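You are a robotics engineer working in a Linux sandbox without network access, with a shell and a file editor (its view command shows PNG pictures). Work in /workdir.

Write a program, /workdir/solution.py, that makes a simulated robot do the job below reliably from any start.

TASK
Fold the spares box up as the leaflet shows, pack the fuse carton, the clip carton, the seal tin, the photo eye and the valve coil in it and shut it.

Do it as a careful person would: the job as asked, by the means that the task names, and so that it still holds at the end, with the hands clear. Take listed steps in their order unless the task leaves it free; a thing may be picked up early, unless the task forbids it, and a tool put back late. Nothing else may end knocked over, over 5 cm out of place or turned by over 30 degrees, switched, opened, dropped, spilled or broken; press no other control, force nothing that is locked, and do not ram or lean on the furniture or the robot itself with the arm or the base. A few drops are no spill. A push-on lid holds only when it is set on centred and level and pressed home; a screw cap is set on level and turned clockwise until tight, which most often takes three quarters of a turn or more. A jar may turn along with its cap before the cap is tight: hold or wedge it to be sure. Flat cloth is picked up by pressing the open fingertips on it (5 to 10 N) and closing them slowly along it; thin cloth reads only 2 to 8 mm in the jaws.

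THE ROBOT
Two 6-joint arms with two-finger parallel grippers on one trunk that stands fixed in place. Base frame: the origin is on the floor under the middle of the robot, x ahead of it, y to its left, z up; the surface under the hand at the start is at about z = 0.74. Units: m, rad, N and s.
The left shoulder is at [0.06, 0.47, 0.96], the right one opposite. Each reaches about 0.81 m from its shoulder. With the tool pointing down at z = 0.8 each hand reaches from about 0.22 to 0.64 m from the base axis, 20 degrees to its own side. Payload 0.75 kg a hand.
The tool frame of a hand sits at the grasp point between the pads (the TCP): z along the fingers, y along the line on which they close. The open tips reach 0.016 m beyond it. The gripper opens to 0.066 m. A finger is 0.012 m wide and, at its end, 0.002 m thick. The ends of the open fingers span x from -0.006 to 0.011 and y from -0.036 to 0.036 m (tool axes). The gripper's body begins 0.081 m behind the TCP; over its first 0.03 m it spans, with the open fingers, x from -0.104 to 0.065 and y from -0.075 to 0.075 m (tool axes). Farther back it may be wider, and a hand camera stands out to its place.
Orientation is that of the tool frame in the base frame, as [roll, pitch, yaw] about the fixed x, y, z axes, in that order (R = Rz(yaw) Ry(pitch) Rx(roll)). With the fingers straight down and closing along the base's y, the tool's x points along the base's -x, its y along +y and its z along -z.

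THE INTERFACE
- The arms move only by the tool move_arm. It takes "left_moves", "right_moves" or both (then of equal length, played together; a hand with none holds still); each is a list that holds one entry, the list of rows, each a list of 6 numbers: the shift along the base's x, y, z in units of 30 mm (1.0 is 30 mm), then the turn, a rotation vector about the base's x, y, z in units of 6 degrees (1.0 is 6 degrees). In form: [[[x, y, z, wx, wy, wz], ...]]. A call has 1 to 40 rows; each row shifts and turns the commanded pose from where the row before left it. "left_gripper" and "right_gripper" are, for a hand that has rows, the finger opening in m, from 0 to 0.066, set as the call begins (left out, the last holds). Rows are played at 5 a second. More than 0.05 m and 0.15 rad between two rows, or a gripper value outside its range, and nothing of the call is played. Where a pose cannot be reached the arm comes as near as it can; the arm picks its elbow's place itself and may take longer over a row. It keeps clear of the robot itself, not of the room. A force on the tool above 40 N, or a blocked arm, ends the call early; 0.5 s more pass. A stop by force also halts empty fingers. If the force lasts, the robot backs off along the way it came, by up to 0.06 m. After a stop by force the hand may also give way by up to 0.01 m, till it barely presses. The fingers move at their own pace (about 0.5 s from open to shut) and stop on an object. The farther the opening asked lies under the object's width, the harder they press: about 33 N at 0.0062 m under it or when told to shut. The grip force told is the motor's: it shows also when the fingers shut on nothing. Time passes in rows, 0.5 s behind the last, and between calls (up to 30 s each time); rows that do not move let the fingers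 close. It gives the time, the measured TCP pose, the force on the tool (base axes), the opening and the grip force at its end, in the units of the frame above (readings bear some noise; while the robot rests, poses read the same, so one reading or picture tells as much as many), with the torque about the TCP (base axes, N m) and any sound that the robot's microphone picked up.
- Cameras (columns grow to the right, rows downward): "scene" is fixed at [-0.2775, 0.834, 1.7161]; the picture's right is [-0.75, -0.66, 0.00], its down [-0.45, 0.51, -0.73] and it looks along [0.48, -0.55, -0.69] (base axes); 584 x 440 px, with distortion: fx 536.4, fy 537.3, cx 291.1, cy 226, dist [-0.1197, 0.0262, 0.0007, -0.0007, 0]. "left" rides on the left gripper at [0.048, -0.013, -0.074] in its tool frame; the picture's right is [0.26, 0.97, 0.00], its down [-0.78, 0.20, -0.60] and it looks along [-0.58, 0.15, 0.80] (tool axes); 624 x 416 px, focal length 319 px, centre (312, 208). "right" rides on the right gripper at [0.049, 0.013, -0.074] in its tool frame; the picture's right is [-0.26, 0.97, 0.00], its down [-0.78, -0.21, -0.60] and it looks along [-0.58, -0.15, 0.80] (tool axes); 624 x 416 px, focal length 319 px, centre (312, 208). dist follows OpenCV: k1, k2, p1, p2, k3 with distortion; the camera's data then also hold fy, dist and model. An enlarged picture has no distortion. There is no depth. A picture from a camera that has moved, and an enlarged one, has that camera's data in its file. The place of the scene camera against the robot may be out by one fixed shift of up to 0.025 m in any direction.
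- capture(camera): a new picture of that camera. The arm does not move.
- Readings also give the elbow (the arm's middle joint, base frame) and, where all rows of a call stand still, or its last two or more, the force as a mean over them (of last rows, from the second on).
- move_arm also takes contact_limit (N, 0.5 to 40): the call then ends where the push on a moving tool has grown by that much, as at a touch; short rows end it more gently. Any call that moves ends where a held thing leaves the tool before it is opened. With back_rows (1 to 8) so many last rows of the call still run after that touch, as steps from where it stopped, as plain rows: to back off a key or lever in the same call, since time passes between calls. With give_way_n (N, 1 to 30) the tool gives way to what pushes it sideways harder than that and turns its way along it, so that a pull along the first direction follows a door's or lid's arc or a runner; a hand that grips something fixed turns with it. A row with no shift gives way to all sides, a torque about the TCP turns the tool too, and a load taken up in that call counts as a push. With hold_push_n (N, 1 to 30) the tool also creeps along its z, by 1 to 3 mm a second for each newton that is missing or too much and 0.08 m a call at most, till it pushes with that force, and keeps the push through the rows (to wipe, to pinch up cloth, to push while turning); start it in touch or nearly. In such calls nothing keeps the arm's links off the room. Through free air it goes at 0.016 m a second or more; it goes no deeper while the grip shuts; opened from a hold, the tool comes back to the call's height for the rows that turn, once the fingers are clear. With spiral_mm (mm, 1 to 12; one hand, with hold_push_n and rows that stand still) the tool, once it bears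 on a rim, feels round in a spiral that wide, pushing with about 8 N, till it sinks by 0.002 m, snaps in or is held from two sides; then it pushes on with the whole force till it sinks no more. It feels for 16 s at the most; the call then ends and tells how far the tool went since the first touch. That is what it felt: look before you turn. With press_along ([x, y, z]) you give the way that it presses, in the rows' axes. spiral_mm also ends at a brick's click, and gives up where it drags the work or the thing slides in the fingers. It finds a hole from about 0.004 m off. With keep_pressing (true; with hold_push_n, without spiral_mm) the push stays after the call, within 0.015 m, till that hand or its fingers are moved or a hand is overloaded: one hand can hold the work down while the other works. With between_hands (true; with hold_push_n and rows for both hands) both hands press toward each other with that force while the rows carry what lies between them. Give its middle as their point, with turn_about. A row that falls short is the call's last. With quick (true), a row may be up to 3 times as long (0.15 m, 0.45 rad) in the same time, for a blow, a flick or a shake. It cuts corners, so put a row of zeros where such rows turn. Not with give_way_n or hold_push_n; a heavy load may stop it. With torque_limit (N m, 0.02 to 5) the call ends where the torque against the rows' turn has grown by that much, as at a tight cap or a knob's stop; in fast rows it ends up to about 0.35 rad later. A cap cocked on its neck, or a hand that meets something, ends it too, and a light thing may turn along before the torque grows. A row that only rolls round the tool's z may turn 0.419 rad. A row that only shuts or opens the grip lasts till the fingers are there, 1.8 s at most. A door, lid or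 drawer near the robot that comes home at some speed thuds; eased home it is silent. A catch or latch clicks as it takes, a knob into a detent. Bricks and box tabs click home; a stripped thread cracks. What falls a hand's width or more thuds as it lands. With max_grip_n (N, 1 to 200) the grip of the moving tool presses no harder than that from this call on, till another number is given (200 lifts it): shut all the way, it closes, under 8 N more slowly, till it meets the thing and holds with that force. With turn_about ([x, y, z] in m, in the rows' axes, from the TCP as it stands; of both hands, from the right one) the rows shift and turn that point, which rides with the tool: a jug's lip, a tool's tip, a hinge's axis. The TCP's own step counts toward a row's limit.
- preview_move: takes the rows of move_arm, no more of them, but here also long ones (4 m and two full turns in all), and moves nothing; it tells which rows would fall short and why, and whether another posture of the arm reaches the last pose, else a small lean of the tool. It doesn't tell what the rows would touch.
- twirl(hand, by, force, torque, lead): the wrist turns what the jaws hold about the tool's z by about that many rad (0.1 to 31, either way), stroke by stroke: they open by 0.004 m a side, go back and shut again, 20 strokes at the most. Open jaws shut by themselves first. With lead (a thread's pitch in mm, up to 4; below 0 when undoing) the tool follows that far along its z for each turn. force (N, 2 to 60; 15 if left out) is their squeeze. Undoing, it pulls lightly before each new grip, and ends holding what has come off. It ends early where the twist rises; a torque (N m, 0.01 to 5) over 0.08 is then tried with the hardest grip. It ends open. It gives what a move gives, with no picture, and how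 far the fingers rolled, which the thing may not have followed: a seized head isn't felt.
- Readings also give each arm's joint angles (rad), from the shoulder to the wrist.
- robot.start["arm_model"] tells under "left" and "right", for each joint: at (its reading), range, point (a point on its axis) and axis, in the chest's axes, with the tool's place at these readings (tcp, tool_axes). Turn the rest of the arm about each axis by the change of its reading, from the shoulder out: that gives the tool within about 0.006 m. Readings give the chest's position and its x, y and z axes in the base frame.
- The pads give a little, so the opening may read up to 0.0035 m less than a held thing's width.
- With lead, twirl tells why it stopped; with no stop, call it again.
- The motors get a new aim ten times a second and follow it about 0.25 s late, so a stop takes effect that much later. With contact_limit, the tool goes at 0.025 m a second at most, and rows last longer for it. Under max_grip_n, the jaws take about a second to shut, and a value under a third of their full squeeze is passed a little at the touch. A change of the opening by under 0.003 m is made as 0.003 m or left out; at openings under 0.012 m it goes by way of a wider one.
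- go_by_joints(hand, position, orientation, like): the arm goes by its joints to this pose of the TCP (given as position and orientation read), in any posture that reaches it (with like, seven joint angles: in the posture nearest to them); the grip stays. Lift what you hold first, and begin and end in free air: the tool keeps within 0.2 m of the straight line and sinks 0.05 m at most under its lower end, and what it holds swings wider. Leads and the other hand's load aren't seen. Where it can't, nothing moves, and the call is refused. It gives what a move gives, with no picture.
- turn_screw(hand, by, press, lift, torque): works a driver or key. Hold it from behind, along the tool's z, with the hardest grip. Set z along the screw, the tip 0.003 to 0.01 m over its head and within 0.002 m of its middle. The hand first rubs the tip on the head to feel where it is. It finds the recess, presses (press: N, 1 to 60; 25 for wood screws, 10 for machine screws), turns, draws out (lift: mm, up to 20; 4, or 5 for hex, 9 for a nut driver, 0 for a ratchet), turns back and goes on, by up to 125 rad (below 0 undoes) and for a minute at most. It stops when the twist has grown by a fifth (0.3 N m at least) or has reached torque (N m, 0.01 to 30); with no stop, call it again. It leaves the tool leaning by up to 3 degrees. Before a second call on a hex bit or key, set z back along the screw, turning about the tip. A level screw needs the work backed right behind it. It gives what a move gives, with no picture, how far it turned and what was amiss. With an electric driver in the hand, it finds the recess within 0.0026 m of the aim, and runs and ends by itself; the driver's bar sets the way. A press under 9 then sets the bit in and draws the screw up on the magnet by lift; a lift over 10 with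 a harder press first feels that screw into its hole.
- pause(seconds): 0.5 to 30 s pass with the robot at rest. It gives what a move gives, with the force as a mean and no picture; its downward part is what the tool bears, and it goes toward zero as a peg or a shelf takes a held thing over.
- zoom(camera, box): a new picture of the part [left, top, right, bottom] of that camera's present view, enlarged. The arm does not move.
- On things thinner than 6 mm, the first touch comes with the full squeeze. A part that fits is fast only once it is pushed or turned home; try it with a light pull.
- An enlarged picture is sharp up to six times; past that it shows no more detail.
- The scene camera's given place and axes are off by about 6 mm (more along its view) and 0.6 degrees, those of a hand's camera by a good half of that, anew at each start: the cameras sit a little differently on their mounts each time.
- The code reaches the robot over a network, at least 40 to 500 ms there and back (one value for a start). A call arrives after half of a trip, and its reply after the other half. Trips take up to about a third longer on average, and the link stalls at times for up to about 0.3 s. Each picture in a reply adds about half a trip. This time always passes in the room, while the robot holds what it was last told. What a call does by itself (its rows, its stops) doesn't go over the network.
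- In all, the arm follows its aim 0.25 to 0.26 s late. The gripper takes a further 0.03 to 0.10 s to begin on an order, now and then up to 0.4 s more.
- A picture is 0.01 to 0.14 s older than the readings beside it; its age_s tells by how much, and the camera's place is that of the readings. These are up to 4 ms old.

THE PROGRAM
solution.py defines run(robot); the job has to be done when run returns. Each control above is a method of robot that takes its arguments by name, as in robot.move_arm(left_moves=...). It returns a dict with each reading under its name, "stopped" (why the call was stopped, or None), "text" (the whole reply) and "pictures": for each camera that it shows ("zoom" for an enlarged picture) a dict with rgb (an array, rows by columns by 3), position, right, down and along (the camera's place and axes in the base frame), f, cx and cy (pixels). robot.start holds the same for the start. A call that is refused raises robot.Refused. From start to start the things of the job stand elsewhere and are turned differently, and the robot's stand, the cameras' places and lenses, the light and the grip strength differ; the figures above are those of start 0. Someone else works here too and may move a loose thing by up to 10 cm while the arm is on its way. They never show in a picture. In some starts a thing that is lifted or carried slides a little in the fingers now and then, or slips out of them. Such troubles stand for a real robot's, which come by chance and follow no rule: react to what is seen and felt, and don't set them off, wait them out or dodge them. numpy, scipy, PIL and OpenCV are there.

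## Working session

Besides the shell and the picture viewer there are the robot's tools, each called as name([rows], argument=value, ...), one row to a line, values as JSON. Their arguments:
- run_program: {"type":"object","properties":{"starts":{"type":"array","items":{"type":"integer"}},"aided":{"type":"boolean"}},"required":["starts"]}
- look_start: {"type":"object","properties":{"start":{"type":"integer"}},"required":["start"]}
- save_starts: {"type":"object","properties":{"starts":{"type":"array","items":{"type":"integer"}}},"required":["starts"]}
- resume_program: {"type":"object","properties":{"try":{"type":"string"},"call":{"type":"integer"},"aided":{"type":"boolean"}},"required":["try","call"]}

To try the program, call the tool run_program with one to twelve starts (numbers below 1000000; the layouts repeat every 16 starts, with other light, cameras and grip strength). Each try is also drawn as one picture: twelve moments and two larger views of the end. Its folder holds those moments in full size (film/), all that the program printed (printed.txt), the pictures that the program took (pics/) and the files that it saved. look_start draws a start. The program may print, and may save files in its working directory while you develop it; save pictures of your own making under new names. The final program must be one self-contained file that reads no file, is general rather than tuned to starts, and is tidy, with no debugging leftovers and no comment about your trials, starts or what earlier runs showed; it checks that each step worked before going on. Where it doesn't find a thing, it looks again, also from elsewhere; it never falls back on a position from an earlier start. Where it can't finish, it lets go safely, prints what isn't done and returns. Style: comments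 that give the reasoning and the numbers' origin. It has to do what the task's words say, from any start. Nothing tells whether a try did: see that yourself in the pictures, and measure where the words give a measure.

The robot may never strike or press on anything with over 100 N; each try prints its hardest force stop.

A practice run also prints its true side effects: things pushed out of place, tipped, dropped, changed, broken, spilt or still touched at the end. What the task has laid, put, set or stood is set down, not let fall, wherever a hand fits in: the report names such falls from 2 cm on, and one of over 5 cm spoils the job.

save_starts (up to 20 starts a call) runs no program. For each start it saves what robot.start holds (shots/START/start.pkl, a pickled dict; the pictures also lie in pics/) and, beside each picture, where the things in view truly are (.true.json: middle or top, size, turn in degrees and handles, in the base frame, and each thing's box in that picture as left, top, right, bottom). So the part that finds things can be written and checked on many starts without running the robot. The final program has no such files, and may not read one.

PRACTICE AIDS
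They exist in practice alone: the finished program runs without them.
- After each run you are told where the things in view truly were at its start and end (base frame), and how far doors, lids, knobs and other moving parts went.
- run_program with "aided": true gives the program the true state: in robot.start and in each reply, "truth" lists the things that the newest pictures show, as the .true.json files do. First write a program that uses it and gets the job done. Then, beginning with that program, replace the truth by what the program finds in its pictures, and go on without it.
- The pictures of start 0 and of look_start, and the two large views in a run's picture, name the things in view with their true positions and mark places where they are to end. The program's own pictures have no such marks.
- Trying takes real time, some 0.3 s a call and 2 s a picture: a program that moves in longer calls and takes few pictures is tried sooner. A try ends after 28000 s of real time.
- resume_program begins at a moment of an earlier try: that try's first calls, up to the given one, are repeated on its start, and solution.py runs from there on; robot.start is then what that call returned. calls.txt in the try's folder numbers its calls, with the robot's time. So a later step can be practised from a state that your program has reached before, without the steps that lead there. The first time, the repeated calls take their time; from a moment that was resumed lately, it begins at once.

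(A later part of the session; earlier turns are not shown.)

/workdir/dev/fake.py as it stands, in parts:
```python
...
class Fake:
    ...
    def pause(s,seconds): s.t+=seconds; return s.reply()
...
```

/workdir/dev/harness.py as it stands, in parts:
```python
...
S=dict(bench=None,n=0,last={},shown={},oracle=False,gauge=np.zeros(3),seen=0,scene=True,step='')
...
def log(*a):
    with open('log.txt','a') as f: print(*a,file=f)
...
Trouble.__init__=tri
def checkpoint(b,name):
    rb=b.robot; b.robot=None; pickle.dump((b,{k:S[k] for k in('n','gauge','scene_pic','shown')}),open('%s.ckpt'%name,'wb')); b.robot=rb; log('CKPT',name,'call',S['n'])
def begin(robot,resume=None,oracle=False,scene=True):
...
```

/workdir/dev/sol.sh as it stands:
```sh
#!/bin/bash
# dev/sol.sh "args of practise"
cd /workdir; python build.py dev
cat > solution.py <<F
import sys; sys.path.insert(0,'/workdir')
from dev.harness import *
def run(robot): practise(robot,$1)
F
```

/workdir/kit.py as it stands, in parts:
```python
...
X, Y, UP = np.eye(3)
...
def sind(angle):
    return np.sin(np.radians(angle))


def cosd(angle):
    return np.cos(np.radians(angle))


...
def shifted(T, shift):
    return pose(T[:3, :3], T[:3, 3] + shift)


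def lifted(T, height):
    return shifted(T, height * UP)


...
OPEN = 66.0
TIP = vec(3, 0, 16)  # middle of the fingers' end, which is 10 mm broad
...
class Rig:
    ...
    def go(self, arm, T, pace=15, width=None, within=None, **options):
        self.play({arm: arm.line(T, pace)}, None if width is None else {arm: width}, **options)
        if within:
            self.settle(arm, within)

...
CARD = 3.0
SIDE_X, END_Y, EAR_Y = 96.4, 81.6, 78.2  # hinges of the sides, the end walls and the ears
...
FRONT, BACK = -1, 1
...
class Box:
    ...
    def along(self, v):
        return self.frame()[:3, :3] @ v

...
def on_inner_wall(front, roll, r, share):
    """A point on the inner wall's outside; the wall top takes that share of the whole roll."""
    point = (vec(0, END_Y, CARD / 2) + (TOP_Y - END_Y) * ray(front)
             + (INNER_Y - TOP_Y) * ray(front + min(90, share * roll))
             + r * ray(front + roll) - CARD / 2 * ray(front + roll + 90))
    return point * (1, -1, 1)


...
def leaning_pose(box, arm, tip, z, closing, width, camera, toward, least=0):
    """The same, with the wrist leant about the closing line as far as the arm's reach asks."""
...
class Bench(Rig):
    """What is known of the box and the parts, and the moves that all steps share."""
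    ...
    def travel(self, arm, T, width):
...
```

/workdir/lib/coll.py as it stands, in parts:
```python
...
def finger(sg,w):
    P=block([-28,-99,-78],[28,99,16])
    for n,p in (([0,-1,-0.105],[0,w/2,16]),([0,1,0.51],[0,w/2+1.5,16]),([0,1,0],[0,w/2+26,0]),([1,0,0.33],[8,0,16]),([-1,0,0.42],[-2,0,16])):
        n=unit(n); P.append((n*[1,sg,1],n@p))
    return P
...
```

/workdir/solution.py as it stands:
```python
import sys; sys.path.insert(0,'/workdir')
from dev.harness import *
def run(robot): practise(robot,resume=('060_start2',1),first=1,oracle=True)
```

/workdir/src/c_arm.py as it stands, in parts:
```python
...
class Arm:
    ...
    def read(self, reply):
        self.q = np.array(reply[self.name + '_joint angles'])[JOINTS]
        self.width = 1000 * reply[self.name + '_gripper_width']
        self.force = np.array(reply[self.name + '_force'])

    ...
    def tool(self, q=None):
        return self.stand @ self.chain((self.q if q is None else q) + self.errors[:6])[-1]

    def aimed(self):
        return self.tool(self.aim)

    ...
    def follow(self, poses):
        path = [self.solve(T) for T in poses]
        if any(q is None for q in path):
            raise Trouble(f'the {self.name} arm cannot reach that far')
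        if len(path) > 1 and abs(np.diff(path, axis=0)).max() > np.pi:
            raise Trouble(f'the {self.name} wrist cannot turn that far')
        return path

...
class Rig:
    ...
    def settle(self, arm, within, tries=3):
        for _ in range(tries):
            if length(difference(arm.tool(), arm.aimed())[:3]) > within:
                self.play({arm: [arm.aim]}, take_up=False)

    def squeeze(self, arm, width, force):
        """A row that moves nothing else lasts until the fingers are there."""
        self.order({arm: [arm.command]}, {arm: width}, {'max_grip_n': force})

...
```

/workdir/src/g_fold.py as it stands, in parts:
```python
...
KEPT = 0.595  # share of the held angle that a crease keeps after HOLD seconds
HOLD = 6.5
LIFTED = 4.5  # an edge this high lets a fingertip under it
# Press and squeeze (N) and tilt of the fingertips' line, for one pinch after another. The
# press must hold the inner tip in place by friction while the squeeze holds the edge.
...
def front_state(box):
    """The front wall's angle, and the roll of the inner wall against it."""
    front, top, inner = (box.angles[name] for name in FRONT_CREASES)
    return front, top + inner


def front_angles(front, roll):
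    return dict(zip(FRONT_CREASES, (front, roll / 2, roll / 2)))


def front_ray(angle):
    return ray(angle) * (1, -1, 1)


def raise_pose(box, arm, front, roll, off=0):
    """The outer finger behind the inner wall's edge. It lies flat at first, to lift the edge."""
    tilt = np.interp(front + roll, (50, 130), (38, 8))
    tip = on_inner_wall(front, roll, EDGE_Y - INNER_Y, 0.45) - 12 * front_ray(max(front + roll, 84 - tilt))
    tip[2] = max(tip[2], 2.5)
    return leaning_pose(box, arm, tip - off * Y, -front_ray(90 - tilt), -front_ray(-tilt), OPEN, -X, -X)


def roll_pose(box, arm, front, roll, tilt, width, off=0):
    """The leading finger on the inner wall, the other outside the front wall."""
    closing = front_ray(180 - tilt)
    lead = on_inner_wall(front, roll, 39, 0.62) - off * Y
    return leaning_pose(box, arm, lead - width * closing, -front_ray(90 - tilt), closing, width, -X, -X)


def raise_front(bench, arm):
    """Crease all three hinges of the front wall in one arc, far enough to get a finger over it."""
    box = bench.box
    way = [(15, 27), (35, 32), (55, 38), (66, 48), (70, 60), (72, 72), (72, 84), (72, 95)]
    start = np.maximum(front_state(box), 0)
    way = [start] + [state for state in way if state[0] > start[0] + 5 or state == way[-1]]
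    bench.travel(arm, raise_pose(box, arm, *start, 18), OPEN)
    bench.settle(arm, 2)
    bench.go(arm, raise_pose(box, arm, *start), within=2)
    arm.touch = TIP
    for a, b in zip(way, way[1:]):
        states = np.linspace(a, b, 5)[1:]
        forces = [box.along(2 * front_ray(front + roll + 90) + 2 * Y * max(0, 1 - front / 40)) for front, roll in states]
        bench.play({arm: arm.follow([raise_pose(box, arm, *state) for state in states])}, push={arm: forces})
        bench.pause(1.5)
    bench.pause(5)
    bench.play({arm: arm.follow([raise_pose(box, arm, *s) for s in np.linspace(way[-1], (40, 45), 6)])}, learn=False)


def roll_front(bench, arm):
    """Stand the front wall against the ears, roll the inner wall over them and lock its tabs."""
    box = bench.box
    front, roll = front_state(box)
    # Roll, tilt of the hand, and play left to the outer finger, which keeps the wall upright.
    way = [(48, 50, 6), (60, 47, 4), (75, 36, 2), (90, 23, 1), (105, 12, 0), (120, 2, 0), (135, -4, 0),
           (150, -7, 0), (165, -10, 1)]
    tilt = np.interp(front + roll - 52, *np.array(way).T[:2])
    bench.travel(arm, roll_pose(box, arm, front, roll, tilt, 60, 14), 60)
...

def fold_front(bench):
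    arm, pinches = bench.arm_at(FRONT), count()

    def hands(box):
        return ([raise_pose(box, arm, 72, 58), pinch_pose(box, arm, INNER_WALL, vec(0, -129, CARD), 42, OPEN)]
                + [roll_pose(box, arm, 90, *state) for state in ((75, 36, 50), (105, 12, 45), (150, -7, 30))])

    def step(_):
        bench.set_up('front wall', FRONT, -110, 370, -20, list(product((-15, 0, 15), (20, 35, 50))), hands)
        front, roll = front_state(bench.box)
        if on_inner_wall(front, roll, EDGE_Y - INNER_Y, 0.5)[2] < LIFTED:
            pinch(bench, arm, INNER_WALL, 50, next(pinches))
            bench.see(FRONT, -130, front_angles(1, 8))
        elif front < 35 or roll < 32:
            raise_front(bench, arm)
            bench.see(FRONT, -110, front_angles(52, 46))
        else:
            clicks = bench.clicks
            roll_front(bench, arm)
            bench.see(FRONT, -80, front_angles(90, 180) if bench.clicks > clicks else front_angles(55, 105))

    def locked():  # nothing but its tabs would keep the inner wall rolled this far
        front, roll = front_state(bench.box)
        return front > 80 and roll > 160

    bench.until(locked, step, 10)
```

```bash
cd /workdir; sed -n '317,400p' runs/063_start2/log.txt | cut -c1-190 | sed 's/fold_front:1518>//; s/fold_front:15..>//' | grep -v PART
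```

```text
===== 8 raise and lock the front wall
407 757s press:1140>travel:1019 | l [-6,47,13] e7.0 w0/26 F[-4,5,3] B=(362,-55,742,-3,0)  
408 758s set_up:1193>press:1141 | l [-1,50,14] e1.7 w0/26 F[-4,5,1]   
409 759s set_up:1193>press:1144 | l [-2,51,4] e2.6 w0/25 F[-5,8,26] B=(363,-56,741,-3,0)  
410 761s set_up:1202>drag:1149 | l [1,82,5] e2.3 w0/26 F[1,-7,8] B=(368,-29,741,-3,0)  
411 762s set_up:1203 | l [1,83,4] e2.6 w0/26 F[3,-5,11]   
412 763s views:1064>travel:1019 | r [-24,-197,226,41,-193,219] e1.2 w66/0 F[-5,-4,-2] B=(368,-28,741,-3,0)  
  SEE 414 ok [368.5 -24.8  -3.4] err [ 0.7 -0.4 -0. ] 
416 769s pinch:1259>travel:1019 | r [-2,-134,14,-2,-200,12] e3.7 w66/0 F[-3,-4,1]   
417 770s pinch:1260 | r [0,-133,12,0,-199,10] e1.4 w66/0 F[-2,-4,2]   
418 771s pinch:1260 | r [1,-132,12,0,-198,9] e0.8 w66/0 F[-3,-4,2]   
419 772s pinch:1263 | r [1,-131,3,1,-197,0] e1.5 w66/0 F[-3,-3,3]   
420 773s pinch:1265 | r [-2,-126,3,-2,-192,0] e2.4 w66/0 F[-7,-11,9]   
421 774s pinch:1266 | r [-2,-126,3,-2,-192,0] e2.6 w66/0 F[-3,-6,24]   
422 780s pinch:1267 | r [-2,-126,3,-2,-191,0] e2.2 w66/9 F[-3,-9,25]   
423 781s pinch:1277 | r [-2,-126,2,-2,-191,4] e2.7 w66/10 F[0,-4,26] wt=2 iw=2  
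424 782s pinch:1277 | r [-3,-126,2,-2,-191,8] e3.0 w66/10 F[-2,-7,27] wt=5 iw=4  
425 783s pinch:1277 | r [-3,-126,2,-2,-191,12] e3.4 w65/12 F[-3,-7,27] wt=7 iw=7  
426 784s pinch:1277 | r [-3,-126,2,-2,-189,16] e3.1 w65/12 F[-3,-7,28] wt=9 iw=9  
427 786s pinch:1277 | r [-2,-126,3,-2,-188,20] e2.5 w64/12 F[-2,-6,27] wt=11 iw=11  
428 788s pinch:1282 pause   
429 790s pinch:1277 | r [-2,-126,3,-1,-186,25] e2.2 w64/13 F[-2,-8,28] wt=13 iw=14  
430 792s pinch:1277 | r [-2,-126,3,-2,-184,28] e2.6 w63/13 F[-4,-9,28] wt=15 iw=16  
431 793s pinch:1277 | r [-2,-127,3,-1,-182,31] e2.7 w62/9 F[-3,-10,28] iw=21  
432 794s pinch:1277 | r [-2,-132,3,-1,-181,33] e5.1 w58/12 F[-4,-11,29] wt=13 iw=26  
433 797s pinch:1282 pause wt=12 iw=27  
434 799s pinch:1277 | r [-1,-134,4,0,-178,35] e6.2 w54/11 F[-5,-10,28] wt=10 iw=32  
435 800s pinch:1277 | r [-2,-136,3,-1,-177,37] e8.0 w53/11 F[-6,-14,27] wt=9 iw=36 B=(368,-27,741,-3,0)  
436 801s pinch:1284 | r [-2,-132,9,0,-168,38] e3.4 w46/0 F[0,0,-1] wt=0 iw=14 B=(370,-26,741,-3,0)  STOP stopped in row 2 (right hand): the held thing left the tool; the comm
437 802s pinch:1284 | l [1,57,4] e2.7 w0/26 F[1,2,15]   
438 803s pinch:1284 | r [-3,-133,6,-1,-169,34] e7.1 w46/0 F[5,8,-5]   
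439 806s pinch:1287 | r [1,-126,17,0,-192,16] e2.2 w66/0 F[5,4,-2]   
440 811s views:1064>travel:1019 | r [-24,-215,227,41,-210,218] e4.3 w66/0 F[-4,-3,-2]   
  SEE 442 ok [369.1 -22.6  -2.6] err [-0.2 -0.2  0.1] front wall -0(-0) wall top 5(4) inner wall 9(4)
444 818s raise_front:1449>travel:1019 | r [-5,-156,40,-7,-208,1] e8.9 w65/0 F[-9,-7,16]   
445 819s raise_front:1450 | r [-2,-154,41,-3,-206,1] e5.0 w66/0 F[-13,-14,20]   
446 820s raise_front:1450 | r [1,-150,43,2,-201,2] e2.0 w66/0 F[-5,-7,9]   
447 821s raise_front:1450 | r [-2,-147,42,-1,-200,1] e3.1 w66/0 F[4,1,-5]   
448 822s raise_front:1451 | r [0,-130,43,0,-182,2] e2.2 w66/0 F[-2,-3,2]   
449 822s raise_front:1451 | r [-1,-132,43,-1,-184,3] e0.9 w66/0 F[4,3,-5]   
450 824s raise_front:1456 | r [-1,-115,83,-1,-167,42] e3.1 w66/0 F[0,-1,-6] fw=15 wt=7 iw=24  
451 826s raise_front:1457 pause B=(370,-26,742,-3,0)  
452 828s raise_front:1456 | r [0,-89,105,0,-145,71] e2.5 w66/0 F[-1,-1,-5] fw=36 wt=8 iw=25 B=(370,-26,741,-3,0)  
453 830s raise_front:1457 pause   
454 831s raise_front:1456 | r [0,-51,114,1,-112,89] e2.4 w66/0 F[-6,-5,2] fw=59  
455 833s raise_front:1457 pause   
456 835s raise_front:1456 | r [0,-24,106,1,-88,90] e3.1 w66/0 F[-4,-7,2] fw=75  
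457 837s raise_front:1457 pause   
458 839s raise_front:1456 | r [0,-8,94,1,-74,85] e4.4 w66/0 F[-4,-8,2] fw=86 wt=7  
459 841s raise_front:1457 pause fw=87 iw=24  
460 842s raise_front:1456 | r [1,-1,89,2,-66,80] e3.1 w66/0 F[-5,-7,4] fw=90 wt=10 iw=28  
461 844s raise_front:1457 pause wt=11 iw=29  
462 846s raise_front:1456 | r [1,6,83,2,-59,74] e2.7 w66/0 F[-4,-7,8] fw=91 wt=22 iw=36 nfe=92 ffe=92  
463 848s raise_front:1457 pause wt=23  
464 850s raise_front:1456 | r [0,11,78,1,-55,68] e2.5 w66/0 F[-4,-5,8] wt=35 iw=37  
465 852s raise_front:1457 pause wt=36  
466 857s raise_front:1458 pause wt=37  
467 859s raise_front:1459 | r [2,-71,107,3,-131,79] e3.5 w66/0 F[5,4,-2] fw=52 wt=19 iw=19 nfe=91 ffe=90  
468 865s views:1064>travel:1019 | r [-24,-196,226,41,-191,218] e3.3 w66/0 F[-4,-3,-2]   
  SEE 470 ok [370.8 -22.5  -2.5] err [ 0.7 -0.3 -0.2] front wall 51(52) wall top 20(23) inner wall 19(23)
472 873s roll_front:1470>travel:1019 | r [-5,-130,80,-7,-170,36] e11.0 w60/0 F[-4,-2,2]   
473 873s roll_front:1471 | r [-2,-125,86,-1,-164,41] e2.7 w60/0 F[-4,-2,2]   
474 874s roll_front:1471 | r [-1,-126,89,-1,-164,43] e0.7 w60/0 F[4,2,-4]   
475 876s roll_front:1473 | r [3,-58,88,3,-97,42] e3.8 w60/0 F[-4,-4,3] fw=89 wt=22 iw=21  
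476 878s roll_front:1477 | r [3,-47,80,3,-90,34] e3.9 w63/0 F[-3,-5,2] fw=90 wt=31 iw=28 ffe=91  
477 879s roll_front:1477 | r [2,-39,73,1,-85,39] e2.2 w57/0 F[1,-2,-1] fw=91 wt=38 iw=34 nfe=92 ffe=92  
478 880s roll_front:1477 | r [1,-38,60,1,-85,40] e1.5 w51/0 F[-3,-6,4] wt=51 iw=37 nfe=93 ffe=93  
479 882s roll_front:1477 | r [2,-37,50,2,-83,40] e2.3 w47/0 F[-3,-6,5] wt=62 iw=39 nfe=95 ffe=95  
480 883s roll_front:1477 | r [2,-40,41,2,-83,40] e3.6 w43/1 F[-4,-6,6] wt=63 iw=52  
481 885s roll_front:1477 | r [1,-47,28,1,-85,31] e1.4 w38/2 F[-2,-5,4] fw=90 wt=60 iw=77 nfe=92 ffe=92  
482 886s roll_front:1477 | r [2,-55,23,1,-84,27] e2.2 w29/4 F[-4,-9,8] iw=91 ns=87 B=(370,-26,741,-2,0)  
483 887s roll_front:1477 | r [2,-63,20,2,-84,23] e3.1 w21/4 F[-3,-4,-1] wt=61 iw=103 nfe=91 ffe=91 B=(371,-25,742,-2,0)  STOP stopped in row 3 (right hand): the held thing le
484 888s roll_front:1477 | l [0,55,4] e3.4 w0/26 F[0,0,12] ns=88  
485 889s roll_front:1477 | r [1,-64,18,2,-85,22] e1.9 w21/3 F[-1,-6,5] iw=105 B=(371,-25,741,-2,0)  
486 890s roll_front:1480 | r [2,-72,21,2,-82,23] e1.8 w10/31 F[6,3,1] iw=119 nfe=90 ffe=90 B=(371,-24,742,-2,0)  
487 891s roll_front:1483 | r [2,-72,22,2,-83,23] e2.1 w10/18 F[5,2,-1] B=(371,-24,742,-2,1)  
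488 892s roll_front:1486 | r [2,-73,20,2,-83,21] e3.0 w11/18 F[2,-4,12] B=(371,-24,741,-2,0)  
489 893s roll_front:1486 | r [2,-73,19,2,-83,21] e5.1 w11/18 F[-1,-6,16]   
490 894s roll_front:1486 | r [2,-73,19,2,-84,21] e7.6 w11/18 F[-2,-8,19]   
491 895s roll_front:1486 | r [2,-72,17,2,-83,19] e8.7 w11/18 F[-2,-8,20]   
492 896s roll_front:1489 | r [3,-73,17,3,-83,18] e1.4 w11/16 F[-1,-7,20]   
493 897s roll_front:1490 | r [-8,-58,5,-7,-87,10] e15.3 w30/1 F[1,2,3] fw=89 wt=51 iw=108  
494 899s views:1064>travel:1016 | r [1,-139,100,-2,-168,104] e6.8 w30/0 F[4,5,-3] fw=52 wt=34 iw=70 ns=86 fs=87 ffe=89 B=(371,-25,741,-2,0)  
495 903s views:1064>travel:1019 | r [-30,-163,228,35,-159,218] e6.1 w66/0 F[-5,-4,-1] nfe=89  
```

```bash
cd /workdir; cat runs/046_start2/printed.txt | cut -c1-200 | head -40; cat runs/046_start2/solution.py | head -70; cat runs/044_start2/printed.txt | cut -c1-200 | head -40
```

```text
squeeze r [1, -67, 23, 1, -83, 25] w16/20 [4, 5, 8] sideL=90 top=72 inner=98
[]
squeeze r [2, -74, 23, 2, -83, 24] w10/32 [5, 8, 6] top=69 inner=111
[]
soft r [2, -73, 23, 2, -84, 24] w10/18 [-2, -5, 0] fearR=90 top=70 inner=110 B=(375, -28, 742, 2, 0)
[]
down r [2, -73, 22, 2, -83, 24] w10/18 [-7, -9, 17] top=76 inner=105 B=(375, -28, 741, 2, 0)
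[]
down r [2, -72, 21, 2, -83, 22] w11/16 [-1, -3, 20] top=80 inner=100 click, click
[('heard', 'click, click')]
down r [2, -73, 18, 2, -84, 20] w11/17 [-1, -4, 20] 
[]
down r [3, -73, 16, 3, -84, 18] w11/18 [-7, -10, 21] 
[]
open r [0, -62, 4, 0, -92, 9] w30/0 [2, 2, -2] fearL=90 inner=99
clear r [-2, -182, 101, -8, -211, 106] w30/0 0 
CKPT 046_start2 front call 302 t None
import sys; sys.path.insert(0,'/workdir')
from lib.dev import *
def run(robot):
    s,rig=resume(robot,'044_start2','rolled')
    a=s.frontarm; b=s.lidarm
    def say(n,r): s.rep(n,a); print([(k,v) for k,v in r.items() if k[:4] not in ('left','righ','ches','text','trut','pict','stop','cloc')])
    for k in range(5):
        T=shifted(a.fk(),s.vec((0,-0.001,0.002))); r=rig.play({a:rig.line(a,T)},{a:0.0},learn=False); say('squeeze',r)
        if a.width<0.012: break
    s.film(); T=a.fk(a.aim)
    say('soft',rig.play({a:[a.aim]},{a:0.0},takeup=False,max_grip_n=16))
    for h in (3,6,9,12):
        say('down',rig.play({a:rig.line(a,lifted(T,-h/1000))},learn=False,max_grip_n=16))
    s.film((0,-70,20),0.12)
    rig.play({a:rig.line(a,a.fk())},learn=False)
    rig.play({a:[a.aim]},{a:0.03},takeup=False,max_grip_n=200); s.rep('open',a); s.clear(a); s.film(); s.see(); s.rep('clear',a); s.ck('front')
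before r [1, -128, 88, 0, -167, 42] w60/0 [4, 2, -4] B=(374, -29, 741, 2, 0)
in r [1, -59, 88, 1, -97, 42] w60/0 [-2, -3, 3] front=83 top=35 inner=17
roll 60 r [1, -44, 81, 1, -87, 35] w63/0 [-4, -3, 3] fearR=92 front=90 top=40 inner=20
roll 75 r [1, -39, 71, 1, -84, 38] w56/0 [0, -2, -2] fearL=91 fearR=94 top=49 inner=24
roll 90 r [1, -38, 61, 1, -85, 41] w51/0 [-3, -4, 4] fearL=92 fearR=96 front=91 top=58 inner=28
roll 105 r [2, -36, 52, 2, -83, 42] w47/0 [-4, -6, 5] sideR=86 fearL=93 top=65 inner=36
roll 120 r [1, -41, 39, 2, -83, 38] w42/0 [-3, -5, 5] sideR=88 fearL=94 fearR=94 top=81 inner=37
roll 135 r [-1, -48, 28, -1, -85, 31] w37/0 [-2, -4, 4] sideR=90 fearL=92 fearR=92 front=90 top=96 inner=40
STOPPED stopped in row 3 (right hand): the held thing left the tool; the commanded pose is now the measured one
roll 150 r [0, -55, 22, 0, -84, 26] w29/3 [-5, -7, 6] fearL=91 fearR=91 top=98 inner=52 B=(375, -29, 741, 2, 0)
roll 165 r [1, -59, 22, 1, -83, 26] w24/17 [-6, -9, 12] top=97 inner=61 B=(375, -28, 741, 2, 0)
roll 175 r [1, -61, 22, 1, -83, 26] w22/26 [-1, 2, 20] fearL=92 fearR=92 top=89 inner=72
CKPT 044_start2 rolled call 288 t 556.1
squeeze r [0, -63, 22, 0, -83, 25] w20/28 [-1, -3, 20] top=84 inner=80
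[('stopped', None), ('clock', 557.0)]
open r [-6, -59, 8, -5, -90, 14] w31/3 [4, 7, 7] fearL=90 fearR=90 front=89 top=88 inner=76
clear r [-2, -187, 95, -8, -216, 101] w30/0 0 sideR=86 front=52 top=56 inner=40 B=(374, -29, 741, 2, 0)
CKPT 044_start2 front call 293 t None
```

```bash
cd /workdir; python - <<'E'
s=open('src/g_fold.py').read()
a=s.index("def roll_pose("); b=s.index("def raise_front(")
s=s[:a]+'''# Stages of rolling the inner wall over: the roll, the leading fingertip's distance from the
# hinge, the hand's tilt, and the play left to the other finger. Pressing near the hinge at
# first makes the narrow wall top fold and push the ears down; else the inner crease takes all.
ROLL_STAGES = np.array([(48, 16, 50, 6), (60, 17, 47, 4), (75, 18, 36, 2), (90, 20, 23, 1), (105, 22, 12, 0),
                        (120, 26, 2, 0), (135, 35, -4, 0), (150, 39, -7, 0), (165, 39, -10, 1)])


def roll_pose(box, arm, front, roll):
    """One fingertip on the inner wall, the other outside the front wall. Also gives the opening."""
    r, tilt, play = (np.interp(roll, ROLL_STAGES[:, 0], column) for column in ROLL_STAGES.T[1:])
    width = (on_inner_wall(90, roll, r, 0.7)[1] + END_Y + CARD / 2 + play) / cosd(tilt)
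    tilt = min(50, tilt + 90 - front)
    closing = front_ray(180 - tilt)
    outer = on_inner_wall(front, roll, r, 0.7) - width * closing
    return leaning_pose(box, arm, outer, -front_ray(90 - tilt), closing, width, -X, -X), width


'''+s[b:]
s=s.replace("bench.travel(arm, raise_pose(box, arm, *start, 18), OPEN)","bench.travel(arm, lifted(raise_pose(box, arm, *start, 18), 5), OPEN)")
a=s.index("def roll_front("); b=s.index("def fold_front(")
s=s[:a]+'''def lock_tabs(bench, arm):
    """Shut the fingers on both walls and push the tabs down. Tells whether they clicked."""
    clicks = bench.clicks
    # The tabs drag over the base, so the wall has to rise by their length as the fingers shut.
    for _ in range(5):
        bench.go(arm, shifted(arm.tool(), bench.box.along((0, -1, 2))), width=0, learn=False)
        if arm.width < 12:
            break
    bench.squeeze(arm, 0, 16)
    top = arm.aimed()
    for depth in (3, 6, 9, 12):
        if bench.clicks < clicks + 2:
            bench.go(arm, lifted(top, -depth), learn=False, max_grip_n=16)
    bench.go(arm, arm.tool(), learn=False)
    return bench.clicks > clicks


def roll_front(bench, arm):
    """Stand the front wall against the ears, roll the inner wall over them and lock it."""
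    box = bench.box
    front, roll = front_state(box)

    def roll_to(angle, force=0):
        T, width = roll_pose(box, arm, 90, angle)
        bench.go(arm, T, 6, width, push={arm: -force * UP}, max_grip_n=200)

    def arc(start, end):
        bench.play({arm: arm.follow([roll_pose(box, arm, *state)[0] for state in np.linspace(start, end, 8)])})

    bench.travel(arm, *roll_pose(box, arm, front - 12, roll - 8))
    bench.settle(arm, 2)
    arc((front - 12, roll - 8), (86, roll))
    arm.touch = TIP
    for attempt in range(3):
        for angle, r, *_ in ROLL_STAGES[ROLL_STAGES[:, 0] > roll + 5]:
            roll_to(angle, (1 + attempt / 2) * CREASE_MOMENT / (r + 5) * sind(angle) * (angle < 140))
            if angle == 120:
                bench.pause(3)
        if lock_tabs(bench, arm):
            bench.squeeze(arm, 30, 200)
            return True
        # The sprung wall would hook a finger that left upward, so the hand goes back as it came.
        for roll in (150, 135, 120, 105, 90):
            roll_to(roll)
    arc((90, roll), (40, roll))
    return False


'''+s[b:]
s=s.replace("+ [roll_pose(box, arm, 90, *state) for state in ((75, 36, 50), (105, 12, 45), (150, -7, 30))])","+ [roll_pose(box, arm, 90, roll)[0] for roll in (75, 105, 150)])")
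s=s.replace('''            clicks = bench.clicks
            roll_front(bench, arm)
            bench.see(FRONT, -80, front_angles(90, 180) if bench.clicks > clicks else front_angles(55, 105))
''','''            clicked = roll_front(bench, arm)
            bench.see(FRONT, -80, front_angles(90, 180) if clicked else front_angles(55, 105))
''')
s=s.replace("HOLD = 6.5\n","HOLD = 6.5\nCREASE_MOMENT = 240.0  # N mm, of a long crease at any angle past 17 degrees\n")
open('src/g_fold.py','w').write(s)
s=open('dev/harness.py').read()
s=s.replace("def checkpoint(b,name):","""_see=Bench.see
def see(b,*a,**k):
    _see(b,*a,**k)
    if type(S['robot']).__name__!='Fake': checkpoint(b,'c%d'%S['n'],quiet=True)
Bench.see=see
def checkpoint(b,name,quiet=False):""").replace("b.robot=rb; log('CKPT',name,'call',S['n'])","b.robot=rb; quiet or log('CKPT',name,'call',S['n'])")
open('dev/harness.py','w').write(s)
E
cat > dev/lg.sh <<'E'
#!/bin/bash
# dev/lg.sh RUN from to : compact log between call numbers
f=$(ls -d /workdir/runs/$1*|head -1)/log.txt
awk -v a=$2 -v b=$3 '{ if ($1 ~ /^[0-9]+$/) n=$1+0; else if ($1=="SEE") n=$2+0; if (n>=a && n<=b) print }' $f | grep -v "PART" | sed -E 's/ [0-9]+s [a-z_]+:[0-9]+>/ /; s/:[0-9]+//; s/ \| / /; s/ +$//; s/STOP stopped in row/STOP/' | cut -c1-${4:-170}
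E
chmod +x dev/lg.sh
dev/sol.sh "resume=('063_start2',8),first=8"; python dev/fake.py 2 2>&1 | tail -5 | cut -c1-300
```

```text
  !! 418 crease the far wing set_up>press ease right [  -7.3  592.3  -14.5   56.6 -118.6]
  !! 419 crease the far wing set_up>drag ease right [  -7.4  592.4  -14.6   56.  -118.4]
  !! 438 crease the far wing fold_flat>pinch hands -3.2
calls 0:61 1:95 2:38 3:37 4:20 5:11 6:20 7:11 8:73 9:50 10:38 11:38 12:11 13:23 14:24 15:24 16:21 17:23 18:38 total 656
sim 1252 s, cpu 12.6 s
```

resume_program(try="063_start2", call=406, aided=true)

```text
start 2: the program ran to its end; ended at 2250 s after 917 calls; force stops 1, the hardest at 40 N; side effects: none; picture: runs/064_start2/film.png
truly, at the start (base frame, m): spares box middle [0.397, -0.009, 0.741], turned 2.0 degrees; fuse carton middle [0.383, -0.287, 0.75], turned -97.0 degrees; spares box inside top [0.397, -0.008, 0.743], turned 2.0 degrees; clip carton middle [0.562, 0.375, 0.75], turned 79.0 degrees; seal tin middle [0.538, -0.311, 0.749], turned -177.0 degrees; photo eye middle [0.584, -0.224, 0.75], turned 178.0 degrees; valve coil middle [0.451, 0.382, 0.751], turned 46.0 degrees; spares box left front ear middle [0.279, -0.122, 0.741], turned to -0.0 degrees (shut 90.0, open 0.0); spares box wall top middle [0.403, -0.147, 0.741], turned to -0.0 degrees (shut 90.0, open 0.0); spares box front wall middle [0.402, -0.117, 0.741], turned to -0.0 degrees (shut 90.0, open 0.0); spares box inner wall middle [0.404, -0.177, 0.741], turned to -0.0 degrees (shut 90.0, open 0.0); spares box left back ear middle [0.27, 0.093, 0.741], turned to 0.0 degrees (shut 90.0, open 0.0); spares box left side middle [0.274, -0.014, 0.741], turned to 0.0 degrees (shut 90.0, open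 0.0); spares box back wall middle [0.393, 0.099, 0.741], turned to -0.0 degrees (shut 90.0, open 0.0); spares box left lid wing middle [0.276, 0.2, 0.741], turned to 0.0 degrees (shut 90.0, open 0.0); spares box lid middle [0.388, 0.202, 0.741], turned to 0.0 degrees (shut 90.0, open 0.0)
truly, at the end (base frame, m): spares box middle [0.379, -0.006, 0.741], turned 2.0 degrees; fuse carton middle [0.38, -0.038, 0.753], turned -87.0 degrees; spares box inside top [0.379, -0.004, 0.743], turned 2.0 degrees; clip carton middle [0.409, 0.038, 0.753], turned 92.0 degrees; seal tin middle [0.346, 0.036, 0.752], turned 90.0 degrees; photo eye middle [0.429, -0.039, 0.753], turned -88.0 degrees; valve coil middle [0.404, 0.428, 0.751], turned 29.0 degrees; spares box lid flap middle [0.367, 0.287, 0.763], turned to 76.5 degrees (shut 90.0, open 0.0); spares box left lid wing middle [0.28, 0.205, 0.762], turned to 94.1 degrees (shut 90.0, open 0.0); spares box lid middle [0.37, 0.205, 0.742], turned to -0.0 degrees (shut 90.0, open 0.0); spares box right lid wing middle [0.462, 0.212, 0.762], turned to 91.2 degrees (shut 90.0, open 0.0); spares box wall top middle [0.383, -0.084, 0.795], turned to 79.4 degrees (shut 90.0, open 0.0); spares box left front ear middle [0.315, -0.087, 0.769], turned to 89.6 degrees (shut 90.0, open 0.0); spares box back wall middle [0.375, 0.102, 0.742], turned to 0.0 degrees (shut 90.0, open 0.0); spares box front wall middle [0.383, -0.088, 0.768], turned to 89.6 degrees (shut 90.0, open 0.0); spares box left back ear middle [0.308, 0.071, 0.768], turned to 87.1 degrees (shut 90.0, open 0.0)
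truly, parts that move: spares box left front ear turns from 90 (shut) to 0 (open) degrees: -0 at the start, -27 to 152.6 on the way, 89.6 at the end; spares box wall top turns from 90 (shut) to 0 (open) degrees: -0 at the start, -0.4 to 97.3 on the way, 79.4 at the end; spares box front wall turns from 90 (shut) to 0 (open) degrees: -0 at the start, -0.1 to 91.4 on the way, 89.6 at the end; spares box inner wall turns from 90 (shut) to 0 (open) degrees: -0 at the start, -0.1 to 111 on the way, 99.7 at the end; spares box left back ear turns from 90 (shut) to 0 (open) degrees: 0 at the start, -26.9 to 153 on the way, 87.1 at the end; spares box left side turns from 90 (shut) to 0 (open) degrees: 0 at the start, 0 to 146 on the way, 89 at the end; spares box back wall turns from 90 (shut) to 0 (open) degrees: -0 at the start, -0.2 to 0.2 on the way, 0 at the end; spares box left lid wing turns from 90 (shut) to 0 (open) degrees: 0 at the start, 0 to 159.3 on the way, 94.1 at the end
FAILED 16 pack the photo eye the photo eye is not to be found
calls 8:121 9:51 10:89 11:123 12:41 13:29 14:35 15:35 total 1318
```

```bash
cd /workdir; grep "CKPT\|SEE\|TROUBLE\|STOP" runs/064_start2/log.txt | cut -c1-170 | head -90; dev/lg.sh 064 468 530
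```

```text
  SEE 414 ok [368.3 -25.   -3.3] err [ 0.8 -0.6 -0. ] 
436 802s fold_front:1545>pinch:1285 | r [3,-141,7,4,-178,34] e10.0 w46/0 F[0,1,-2] wt=0 iw=12 B=(370,-26,741,-3,0)  STOP stopped in row 2 (right hand): the held thing lef
  SEE 442 ok [369.4 -22.2  -2.6] err [ 0.4 -0.8 -0. ] front wall -0(-0) wall top 4(4) inner wall 7(4)
  SEE 467 ok [370.4 -23.7  -2.6] err [ 1.1 -2.3  0.1] front wall 52(52) wall top 18(23) inner wall 17(23)
478 882s roll_front:1508>roll_to:1497 | r [4,-59,57,5,-90,55] e15.6 w31/0 F[2,2,4] wt=67 nfe=106 B=(371,-24,741,-2,0)  STOP stopped in row 3 (right hand): the force on th
482 890s roll_front:1508>roll_to:1497 | r [4,-53,31,4,-82,34] e10.1 w29/4 F[-2,-3,-2] wt=97 iw=44 B=(372,-24,742,-2,0)  STOP stopped in row 2 (right hand): the held thing
485 893s roll_front:1508>roll_to:1497 | r [5,-61,27,5,-81,30] e11.6 w20/28 F[-3,-5,2] fw=90 wt=94 iw=64 B=(372,-24,742,-2,0)  STOP stopped in row 2 (right hand): the held
509 923s roll_front:1508>roll_to:1497 | r [1,-61,27,1,-80,30] e9.6 w20/27 F[-3,-4,3] wt=88 iw=74 B=(373,-23,742,-2,0)  STOP stopped in row 3 (right hand): the held thing 
  SEE 526 ok [372.3 -18.7  -1.6] err [0.3 0.4 0.1] front wall 90(90) wall top 95(79) inner wall 93(100)
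CKPT 9 call 527
  SEE 540 ok [386.7 -58.7  -3.4] err [ 1.2 -0.7  0.1] 
  SEE 566 ok [385.6 -60.3  -4. ] err [ 1.  -1.3  0.2] near wing 14(16)
  SEE 577 ok [385.  -63.3  -6.1] err [ 1.4 -1.1  0.1] near wing 95(94)
CKPT 10 call 578
  SEE 594 ok [370.3 -57.9  -3.1] err [ 1.2 -0.4  0. ] wall top 95(79)
  SEE 604 ok [370.9 -58.2  -3. ] err [ 1.9 -0.8  0.2] 
  SEE 628 ok [375.5 -52.    0.9] err [1.6 0.1 0.2] far wing 5(6)
  SEE 650 ok [380.4 -47.8   4.6] err [ 1.1 -0.5  0. ] far wing 8(9)
  SEE 656 ok [378.8 -63.1   5.6] err [ 1.1 -0.1  0.3] 
  SEE 666 ok [382.7 -60.9   8.1] err [ 1.1 -0.4  0.1] far wing 92(91)
CKPT 11 call 667
  SEE 682 ok [381.7 -59.7   7.4] err [ 0.6  0.2 -0.1] wall top 95(79)
  SEE 698 ok [380.5 -60.1   6.5] err [ 0.4 -0.1 -0.2] wall top 95(79)
  SEE 713 ok [378.5 -60.6   5.8] err [ 0.5 -0.2 -0.1] wall top 95(79)
  TROUBLE ('the box does not come into place',) ['fold_flat:1344', 'until:1216', 'step:1333', 'set_up:1207']
  SEE 719 ok [378.8 -60.6   5.9] err [0.2 0.  0. ] wall top 95(79) inner wall 94(100)
  SEE 730 ok [365.6 -60.1   6.8] err [ 1.6 -0.1  0.2] 
  SEE 744 ok [363.3 -62.1   3.9] err [0.3 0.3 0. ] wall top 95(79) inner wall 94(100)
  SEE 753 ok [363.1 -62.6   3.9] err [-0.1 -0.6 -0.2] 
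  SEE 779 ok [364.2 -61.5   3.9] err [ 1.2 -0.1 -0. ] flap 17(15)
  SEE 789 ok [363.4 -62.1   3.8] err [ 0.3 -0.7 -0.1] flap 75(77)
CKPT 12 call 790
  SEE 803 ok [371.2   3.2   4.4] err [ 0.2  0.4 -0. ] wall top 94(79) inner wall 94(100)
  SEE 820 ok [379.8  -1.7   2.5] err [ 0.7 -0.3 -0. ] wall top 95(79)
  SEE 829 ok [379.3  -2.1   2.5] err [ 0.3 -0.5  0.1] wall top 95(79) inner wall 94(100)
CKPT 13 call 831
  SEE 859 ok [378.9  -1.8   2.5] err [-0.4  0.3  0. ] wall top 95(79) inner wall 93(100)
CKPT 14 call 860
  SEE 894 ok [379.1  -1.    2.4] err [ 0.   0.7 -0. ] wall top 95(79) inner wall 93(100)
CKPT 15 call 895
  SEE 929 ok [379.7  -1.5   2.5] err [0.7 0.2 0.1] wall top 95(79) inner wall 93(100)
CKPT 16 call 930
  TROUBLE ('the photo eye is not to be found',) ['until:1216', 'step:1743', 'move_part:1672', 'find_part:1586']
  SEE 1145 ok [378.7  -1.1   2.5] err [-0.4  0.6  0.1] wall top 95(79) inner wall 93(100)
  TROUBLE ('the photo eye is not to be found',) ['pack:1753', 'until:1220', 'look_again:1750', 'find_part:1586']
469 travel r [-8,-137,49,-8,-153,31] e11.3 w24/0 F[-3,-2,2]
470 roll_front r [-2,-133,54,-2,-149,36] e2.4 w24/0 F[-3,-1,4]
471 roll_front r [1,-132,57,1,-148,38] e1.4 w24/0 F[-4,-2,4]
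472 arc r [2,-79,73,2,-95,55] e2.9 w24/0 F[-3,-4,3] fw=83 wt=21
473 roll_to r [1,-70,66,0,-93,40] e7.0 w35/2 F[-2,-4,8] fw=90 wt=31 iw=19 ffe=91
474 roll_to r [0,-68,65,0,-92,39] e6.8 w35/1 F[-3,-5,4] fw=91 wt=37 iw=22 nfe=96 ffe=96
475 roll_to r [1,-65,61,1,-91,43] e6.5 w32/0 F[-3,-6,6] wt=53 iw=24 nfe=107 ffe=106
476 roll_to r [3,-61,58,3,-90,46] e6.7 w31/0 F[-8,-11,17] wt=66 iw=25 nfe=108 B=(370,-25,741,-3,0)
477 roll_to r [2,-61,57,2,-91,51] e9.2 w30/0 F[-12,-18,25] B=(370,-25,741,-2,0)
478 roll_to r [4,-59,57,5,-90,55] e15.6 w31/0 F[2,2,4] wt=67 nfe=106 B=(371,-24,741,-2,0)  STOP 3 (right hand): the force on the tool passed its limit
479 roll_to l [1,57,5] e3.7 w0/26 F[0,2,16] wt=66 nfe=96 ffe=96 B=(372,-24,741,-2,0)
480 roll_front pause wt=67
481 roll_to r [4,-50,32,4,-84,34] e4.7 w34/0 F[-4,-4,4] fw=88 wt=96 iw=41 ns=90 nfe=90 ffe=90
482 roll_to r [4,-53,31,4,-82,34] e10.1 w29/4 F[-2,-3,-2] wt=97 iw=44 B=(372,-24,742,-2,0)  STOP 2 (right hand): the held thing left the tool; the comma
483 roll_to l [0,57,4] e3.8 w0/26 F[2,-1,14]
484 roll_to r [4,-54,28,4,-82,31] e7.9 w28/3 F[-6,-6,7] fw=89 iw=49 B=(372,-24,741,-2,0)
485 roll_to r [5,-61,27,5,-81,30] e11.6 w20/28 F[-3,-5,2] fw=90 wt=94 iw=64 B=(372,-24,742,-2,0)  STOP 2 (right hand): the held thing left the tool; the comma
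486 roll_to l [0,58,4] e4.4 w0/26 F[-2,4,15] iw=65
487 roll_to r [6,-60,27,6,-80,30] e12.1 w20/29 F[-4,-8,13] B=(372,-24,741,-2,0)
488 lock_tabs r [5,-60,27,5,-80,31] e2.4 w20/29 F[7,8,2]
489 lock_tabs r [5,-60,27,5,-80,30] e2.3 w20/29 F[7,9,2] wt=92 iw=67
490 lock_tabs r [6,-61,27,6,-81,30] e2.5 w20/29 F[3,6,0] B=(372,-24,742,-2,0)
491 lock_tabs r [6,-61,28,6,-81,31] e1.6 w20/28 F[6,9,3] wt=90 iw=70 B=(372,-24,741,-2,0)
492 lock_tabs r [6,-61,28,6,-81,31] e2.2 w20/27 F[4,5,0] B=(372,-24,742,-2,0)
493 lock_tabs r [6,-61,28,6,-81,31] e2.6 w20/17 F[6,10,1] ns=89 B=(372,-24,741,-2,0)
494 lock_tabs r [6,-61,28,6,-81,31] e0.9 w20/17 F[2,4,3] iw=71
495 lock_tabs r [6,-61,28,6,-81,31] e3.6 w20/16 F[-4,-5,19]
496 lock_tabs r [6,-61,28,6,-81,30] e6.5 w20/17 F[-5,-5,24]
497 lock_tabs r [6,-61,28,6,-81,31] e9.5 w20/18 F[-6,-7,25] wt=89
498 lock_tabs r [6,-61,26,6,-81,30] e1.0 w20/17 F[-7,-7,26]
499 roll_to r [-1,-55,14,-1,-85,18] e7.8 w30/1 F[6,9,-2] fw=89 wt=91 iw=69
500 roll_to r [-4,-49,27,-3,-83,30] e5.4 w34/1 F[6,8,-3] fw=87 wt=83 iw=59 nfe=89 ffe=89
501 roll_to r [-1,-51,43,-1,-83,41] e1.5 w33/1 F[4,7,-3] fw=85 wt=74 iw=53 ns=88
502 roll_to r [2,-57,51,2,-87,45] e4.2 w30/1 F[4,5,-3] fw=82 wt=67 iw=48
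503 roll_to r [2,-58,58,2,-86,46] e3.0 w30/1 F[4,3,-4] fw=83 wt=58 iw=43 ns=86
504 roll_to r [-1,-57,47,-1,-87,41] e6.7 w30/1 F[-1,-1,5] wt=70 iw=56 ns=89
505 roll_to r [-2,-54,40,-2,-84,39] e4.4 w30/0 F[-2,-2,4] fw=85 wt=74 iw=59 ns=90
506 roll_front pause
507 roll_to r [-3,-49,30,-2,-83,33] e2.8 w34/1 F[-3,-5,5] fw=87 wt=82 iw=58 ns=89
508 roll_to r [-1,-52,27,0,-81,30] e5.6 w30/2 F[-4,-7,4] fw=90 wt=86 iw=59 nfe=92 ffe=92
509 roll_to r [1,-61,27,1,-80,30] e9.6 w20/27 F[-3,-4,3] wt=88 iw=74 B=(373,-23,742,-2,0)  STOP 3 (right hand): the held thing left the tool; the comma
510 roll_to l [1,58,4] e4.0 w0/26 F[2,0,14] wt=86 iw=76
511 roll_to r [1,-61,26,1,-80,29] e9.2 w19/25 F[-6,-8,16] B=(373,-23,741,-2,0)
512 lock_tabs r [0,-61,26,1,-80,29] e2.4 w19/26 F[5,8,1] wt=85 iw=77
513 lock_tabs r [0,-61,27,0,-80,30] e1.8 w19/24 F[5,7,0] wt=84 iw=79
514 lock_tabs r [1,-63,27,1,-80,30] e1.7 w17/30 F[6,6,1] wt=77 iw=90 B=(373,-23,742,-2,0)
515 lock_tabs r [0,-66,27,0,-80,29] e2.8 w14/22 F[7,7,1] wt=72 iw=100 B=(373,-23,741,-2,0)
516 lock_tabs r [1,-70,28,1,-80,29] e2.0 w10/33 F[4,6,0] wt=69 iw=111 nfe=90 ffe=90 B=(373,-23,742,-2,0)
517 lock_tabs r [1,-70,28,1,-80,29] e2.1 w10/17 F[6,9,1] B=(373,-23,741,-2,0)
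518 lock_tabs r [1,-70,28,1,-80,29] e1.6 w10/18 F[-2,-3,13] wt=70 iw=110
519 lock_tabs r [1,-70,27,1,-80,28] e3.4 w10/18 F[-4,-5,18] wt=75 iw=105
520 lock_tabs r [1,-69,27,1,-80,28] e6.3 w10/18 F[-4,-4,21] wt=80 iw=101 click, click
521 lock_tabs r [1,-69,27,1,-80,28] e0.0 w10/18 F[-3,-5,20]
522 roll_front r [-1,-63,12,-1,-92,17] e13.1 w30/0 F[2,2,2] wt=79 iw=100
523 travel r [5,-142,97,1,-171,102] e5.6 w30/0 F[4,5,-2] fs=89
524 travel r [-27,-163,228,38,-159,219] e4.9 w66/0 F[-5,-4,-2]
  SEE 526 ok [372.3 -18.7  -1.6] err [0.3 0.4 0.1] front wall 90(90) wall top 95(79) inner wall 93(100)
CKPT 9 call 527
===== 9 crease the near wing
528 withdraw l [2,124,108] e5.4 w0/26 F[4,-4,-3] fw=0 B=(373,-23,742,-2,0)
529 travel l [-6,197,108] e4.3 w0/26 F[4,-3,-3]
530 travel l [-66,443,246,-66,378,248] e6.6 w66/0 F[1,0,-2] fw=90
```

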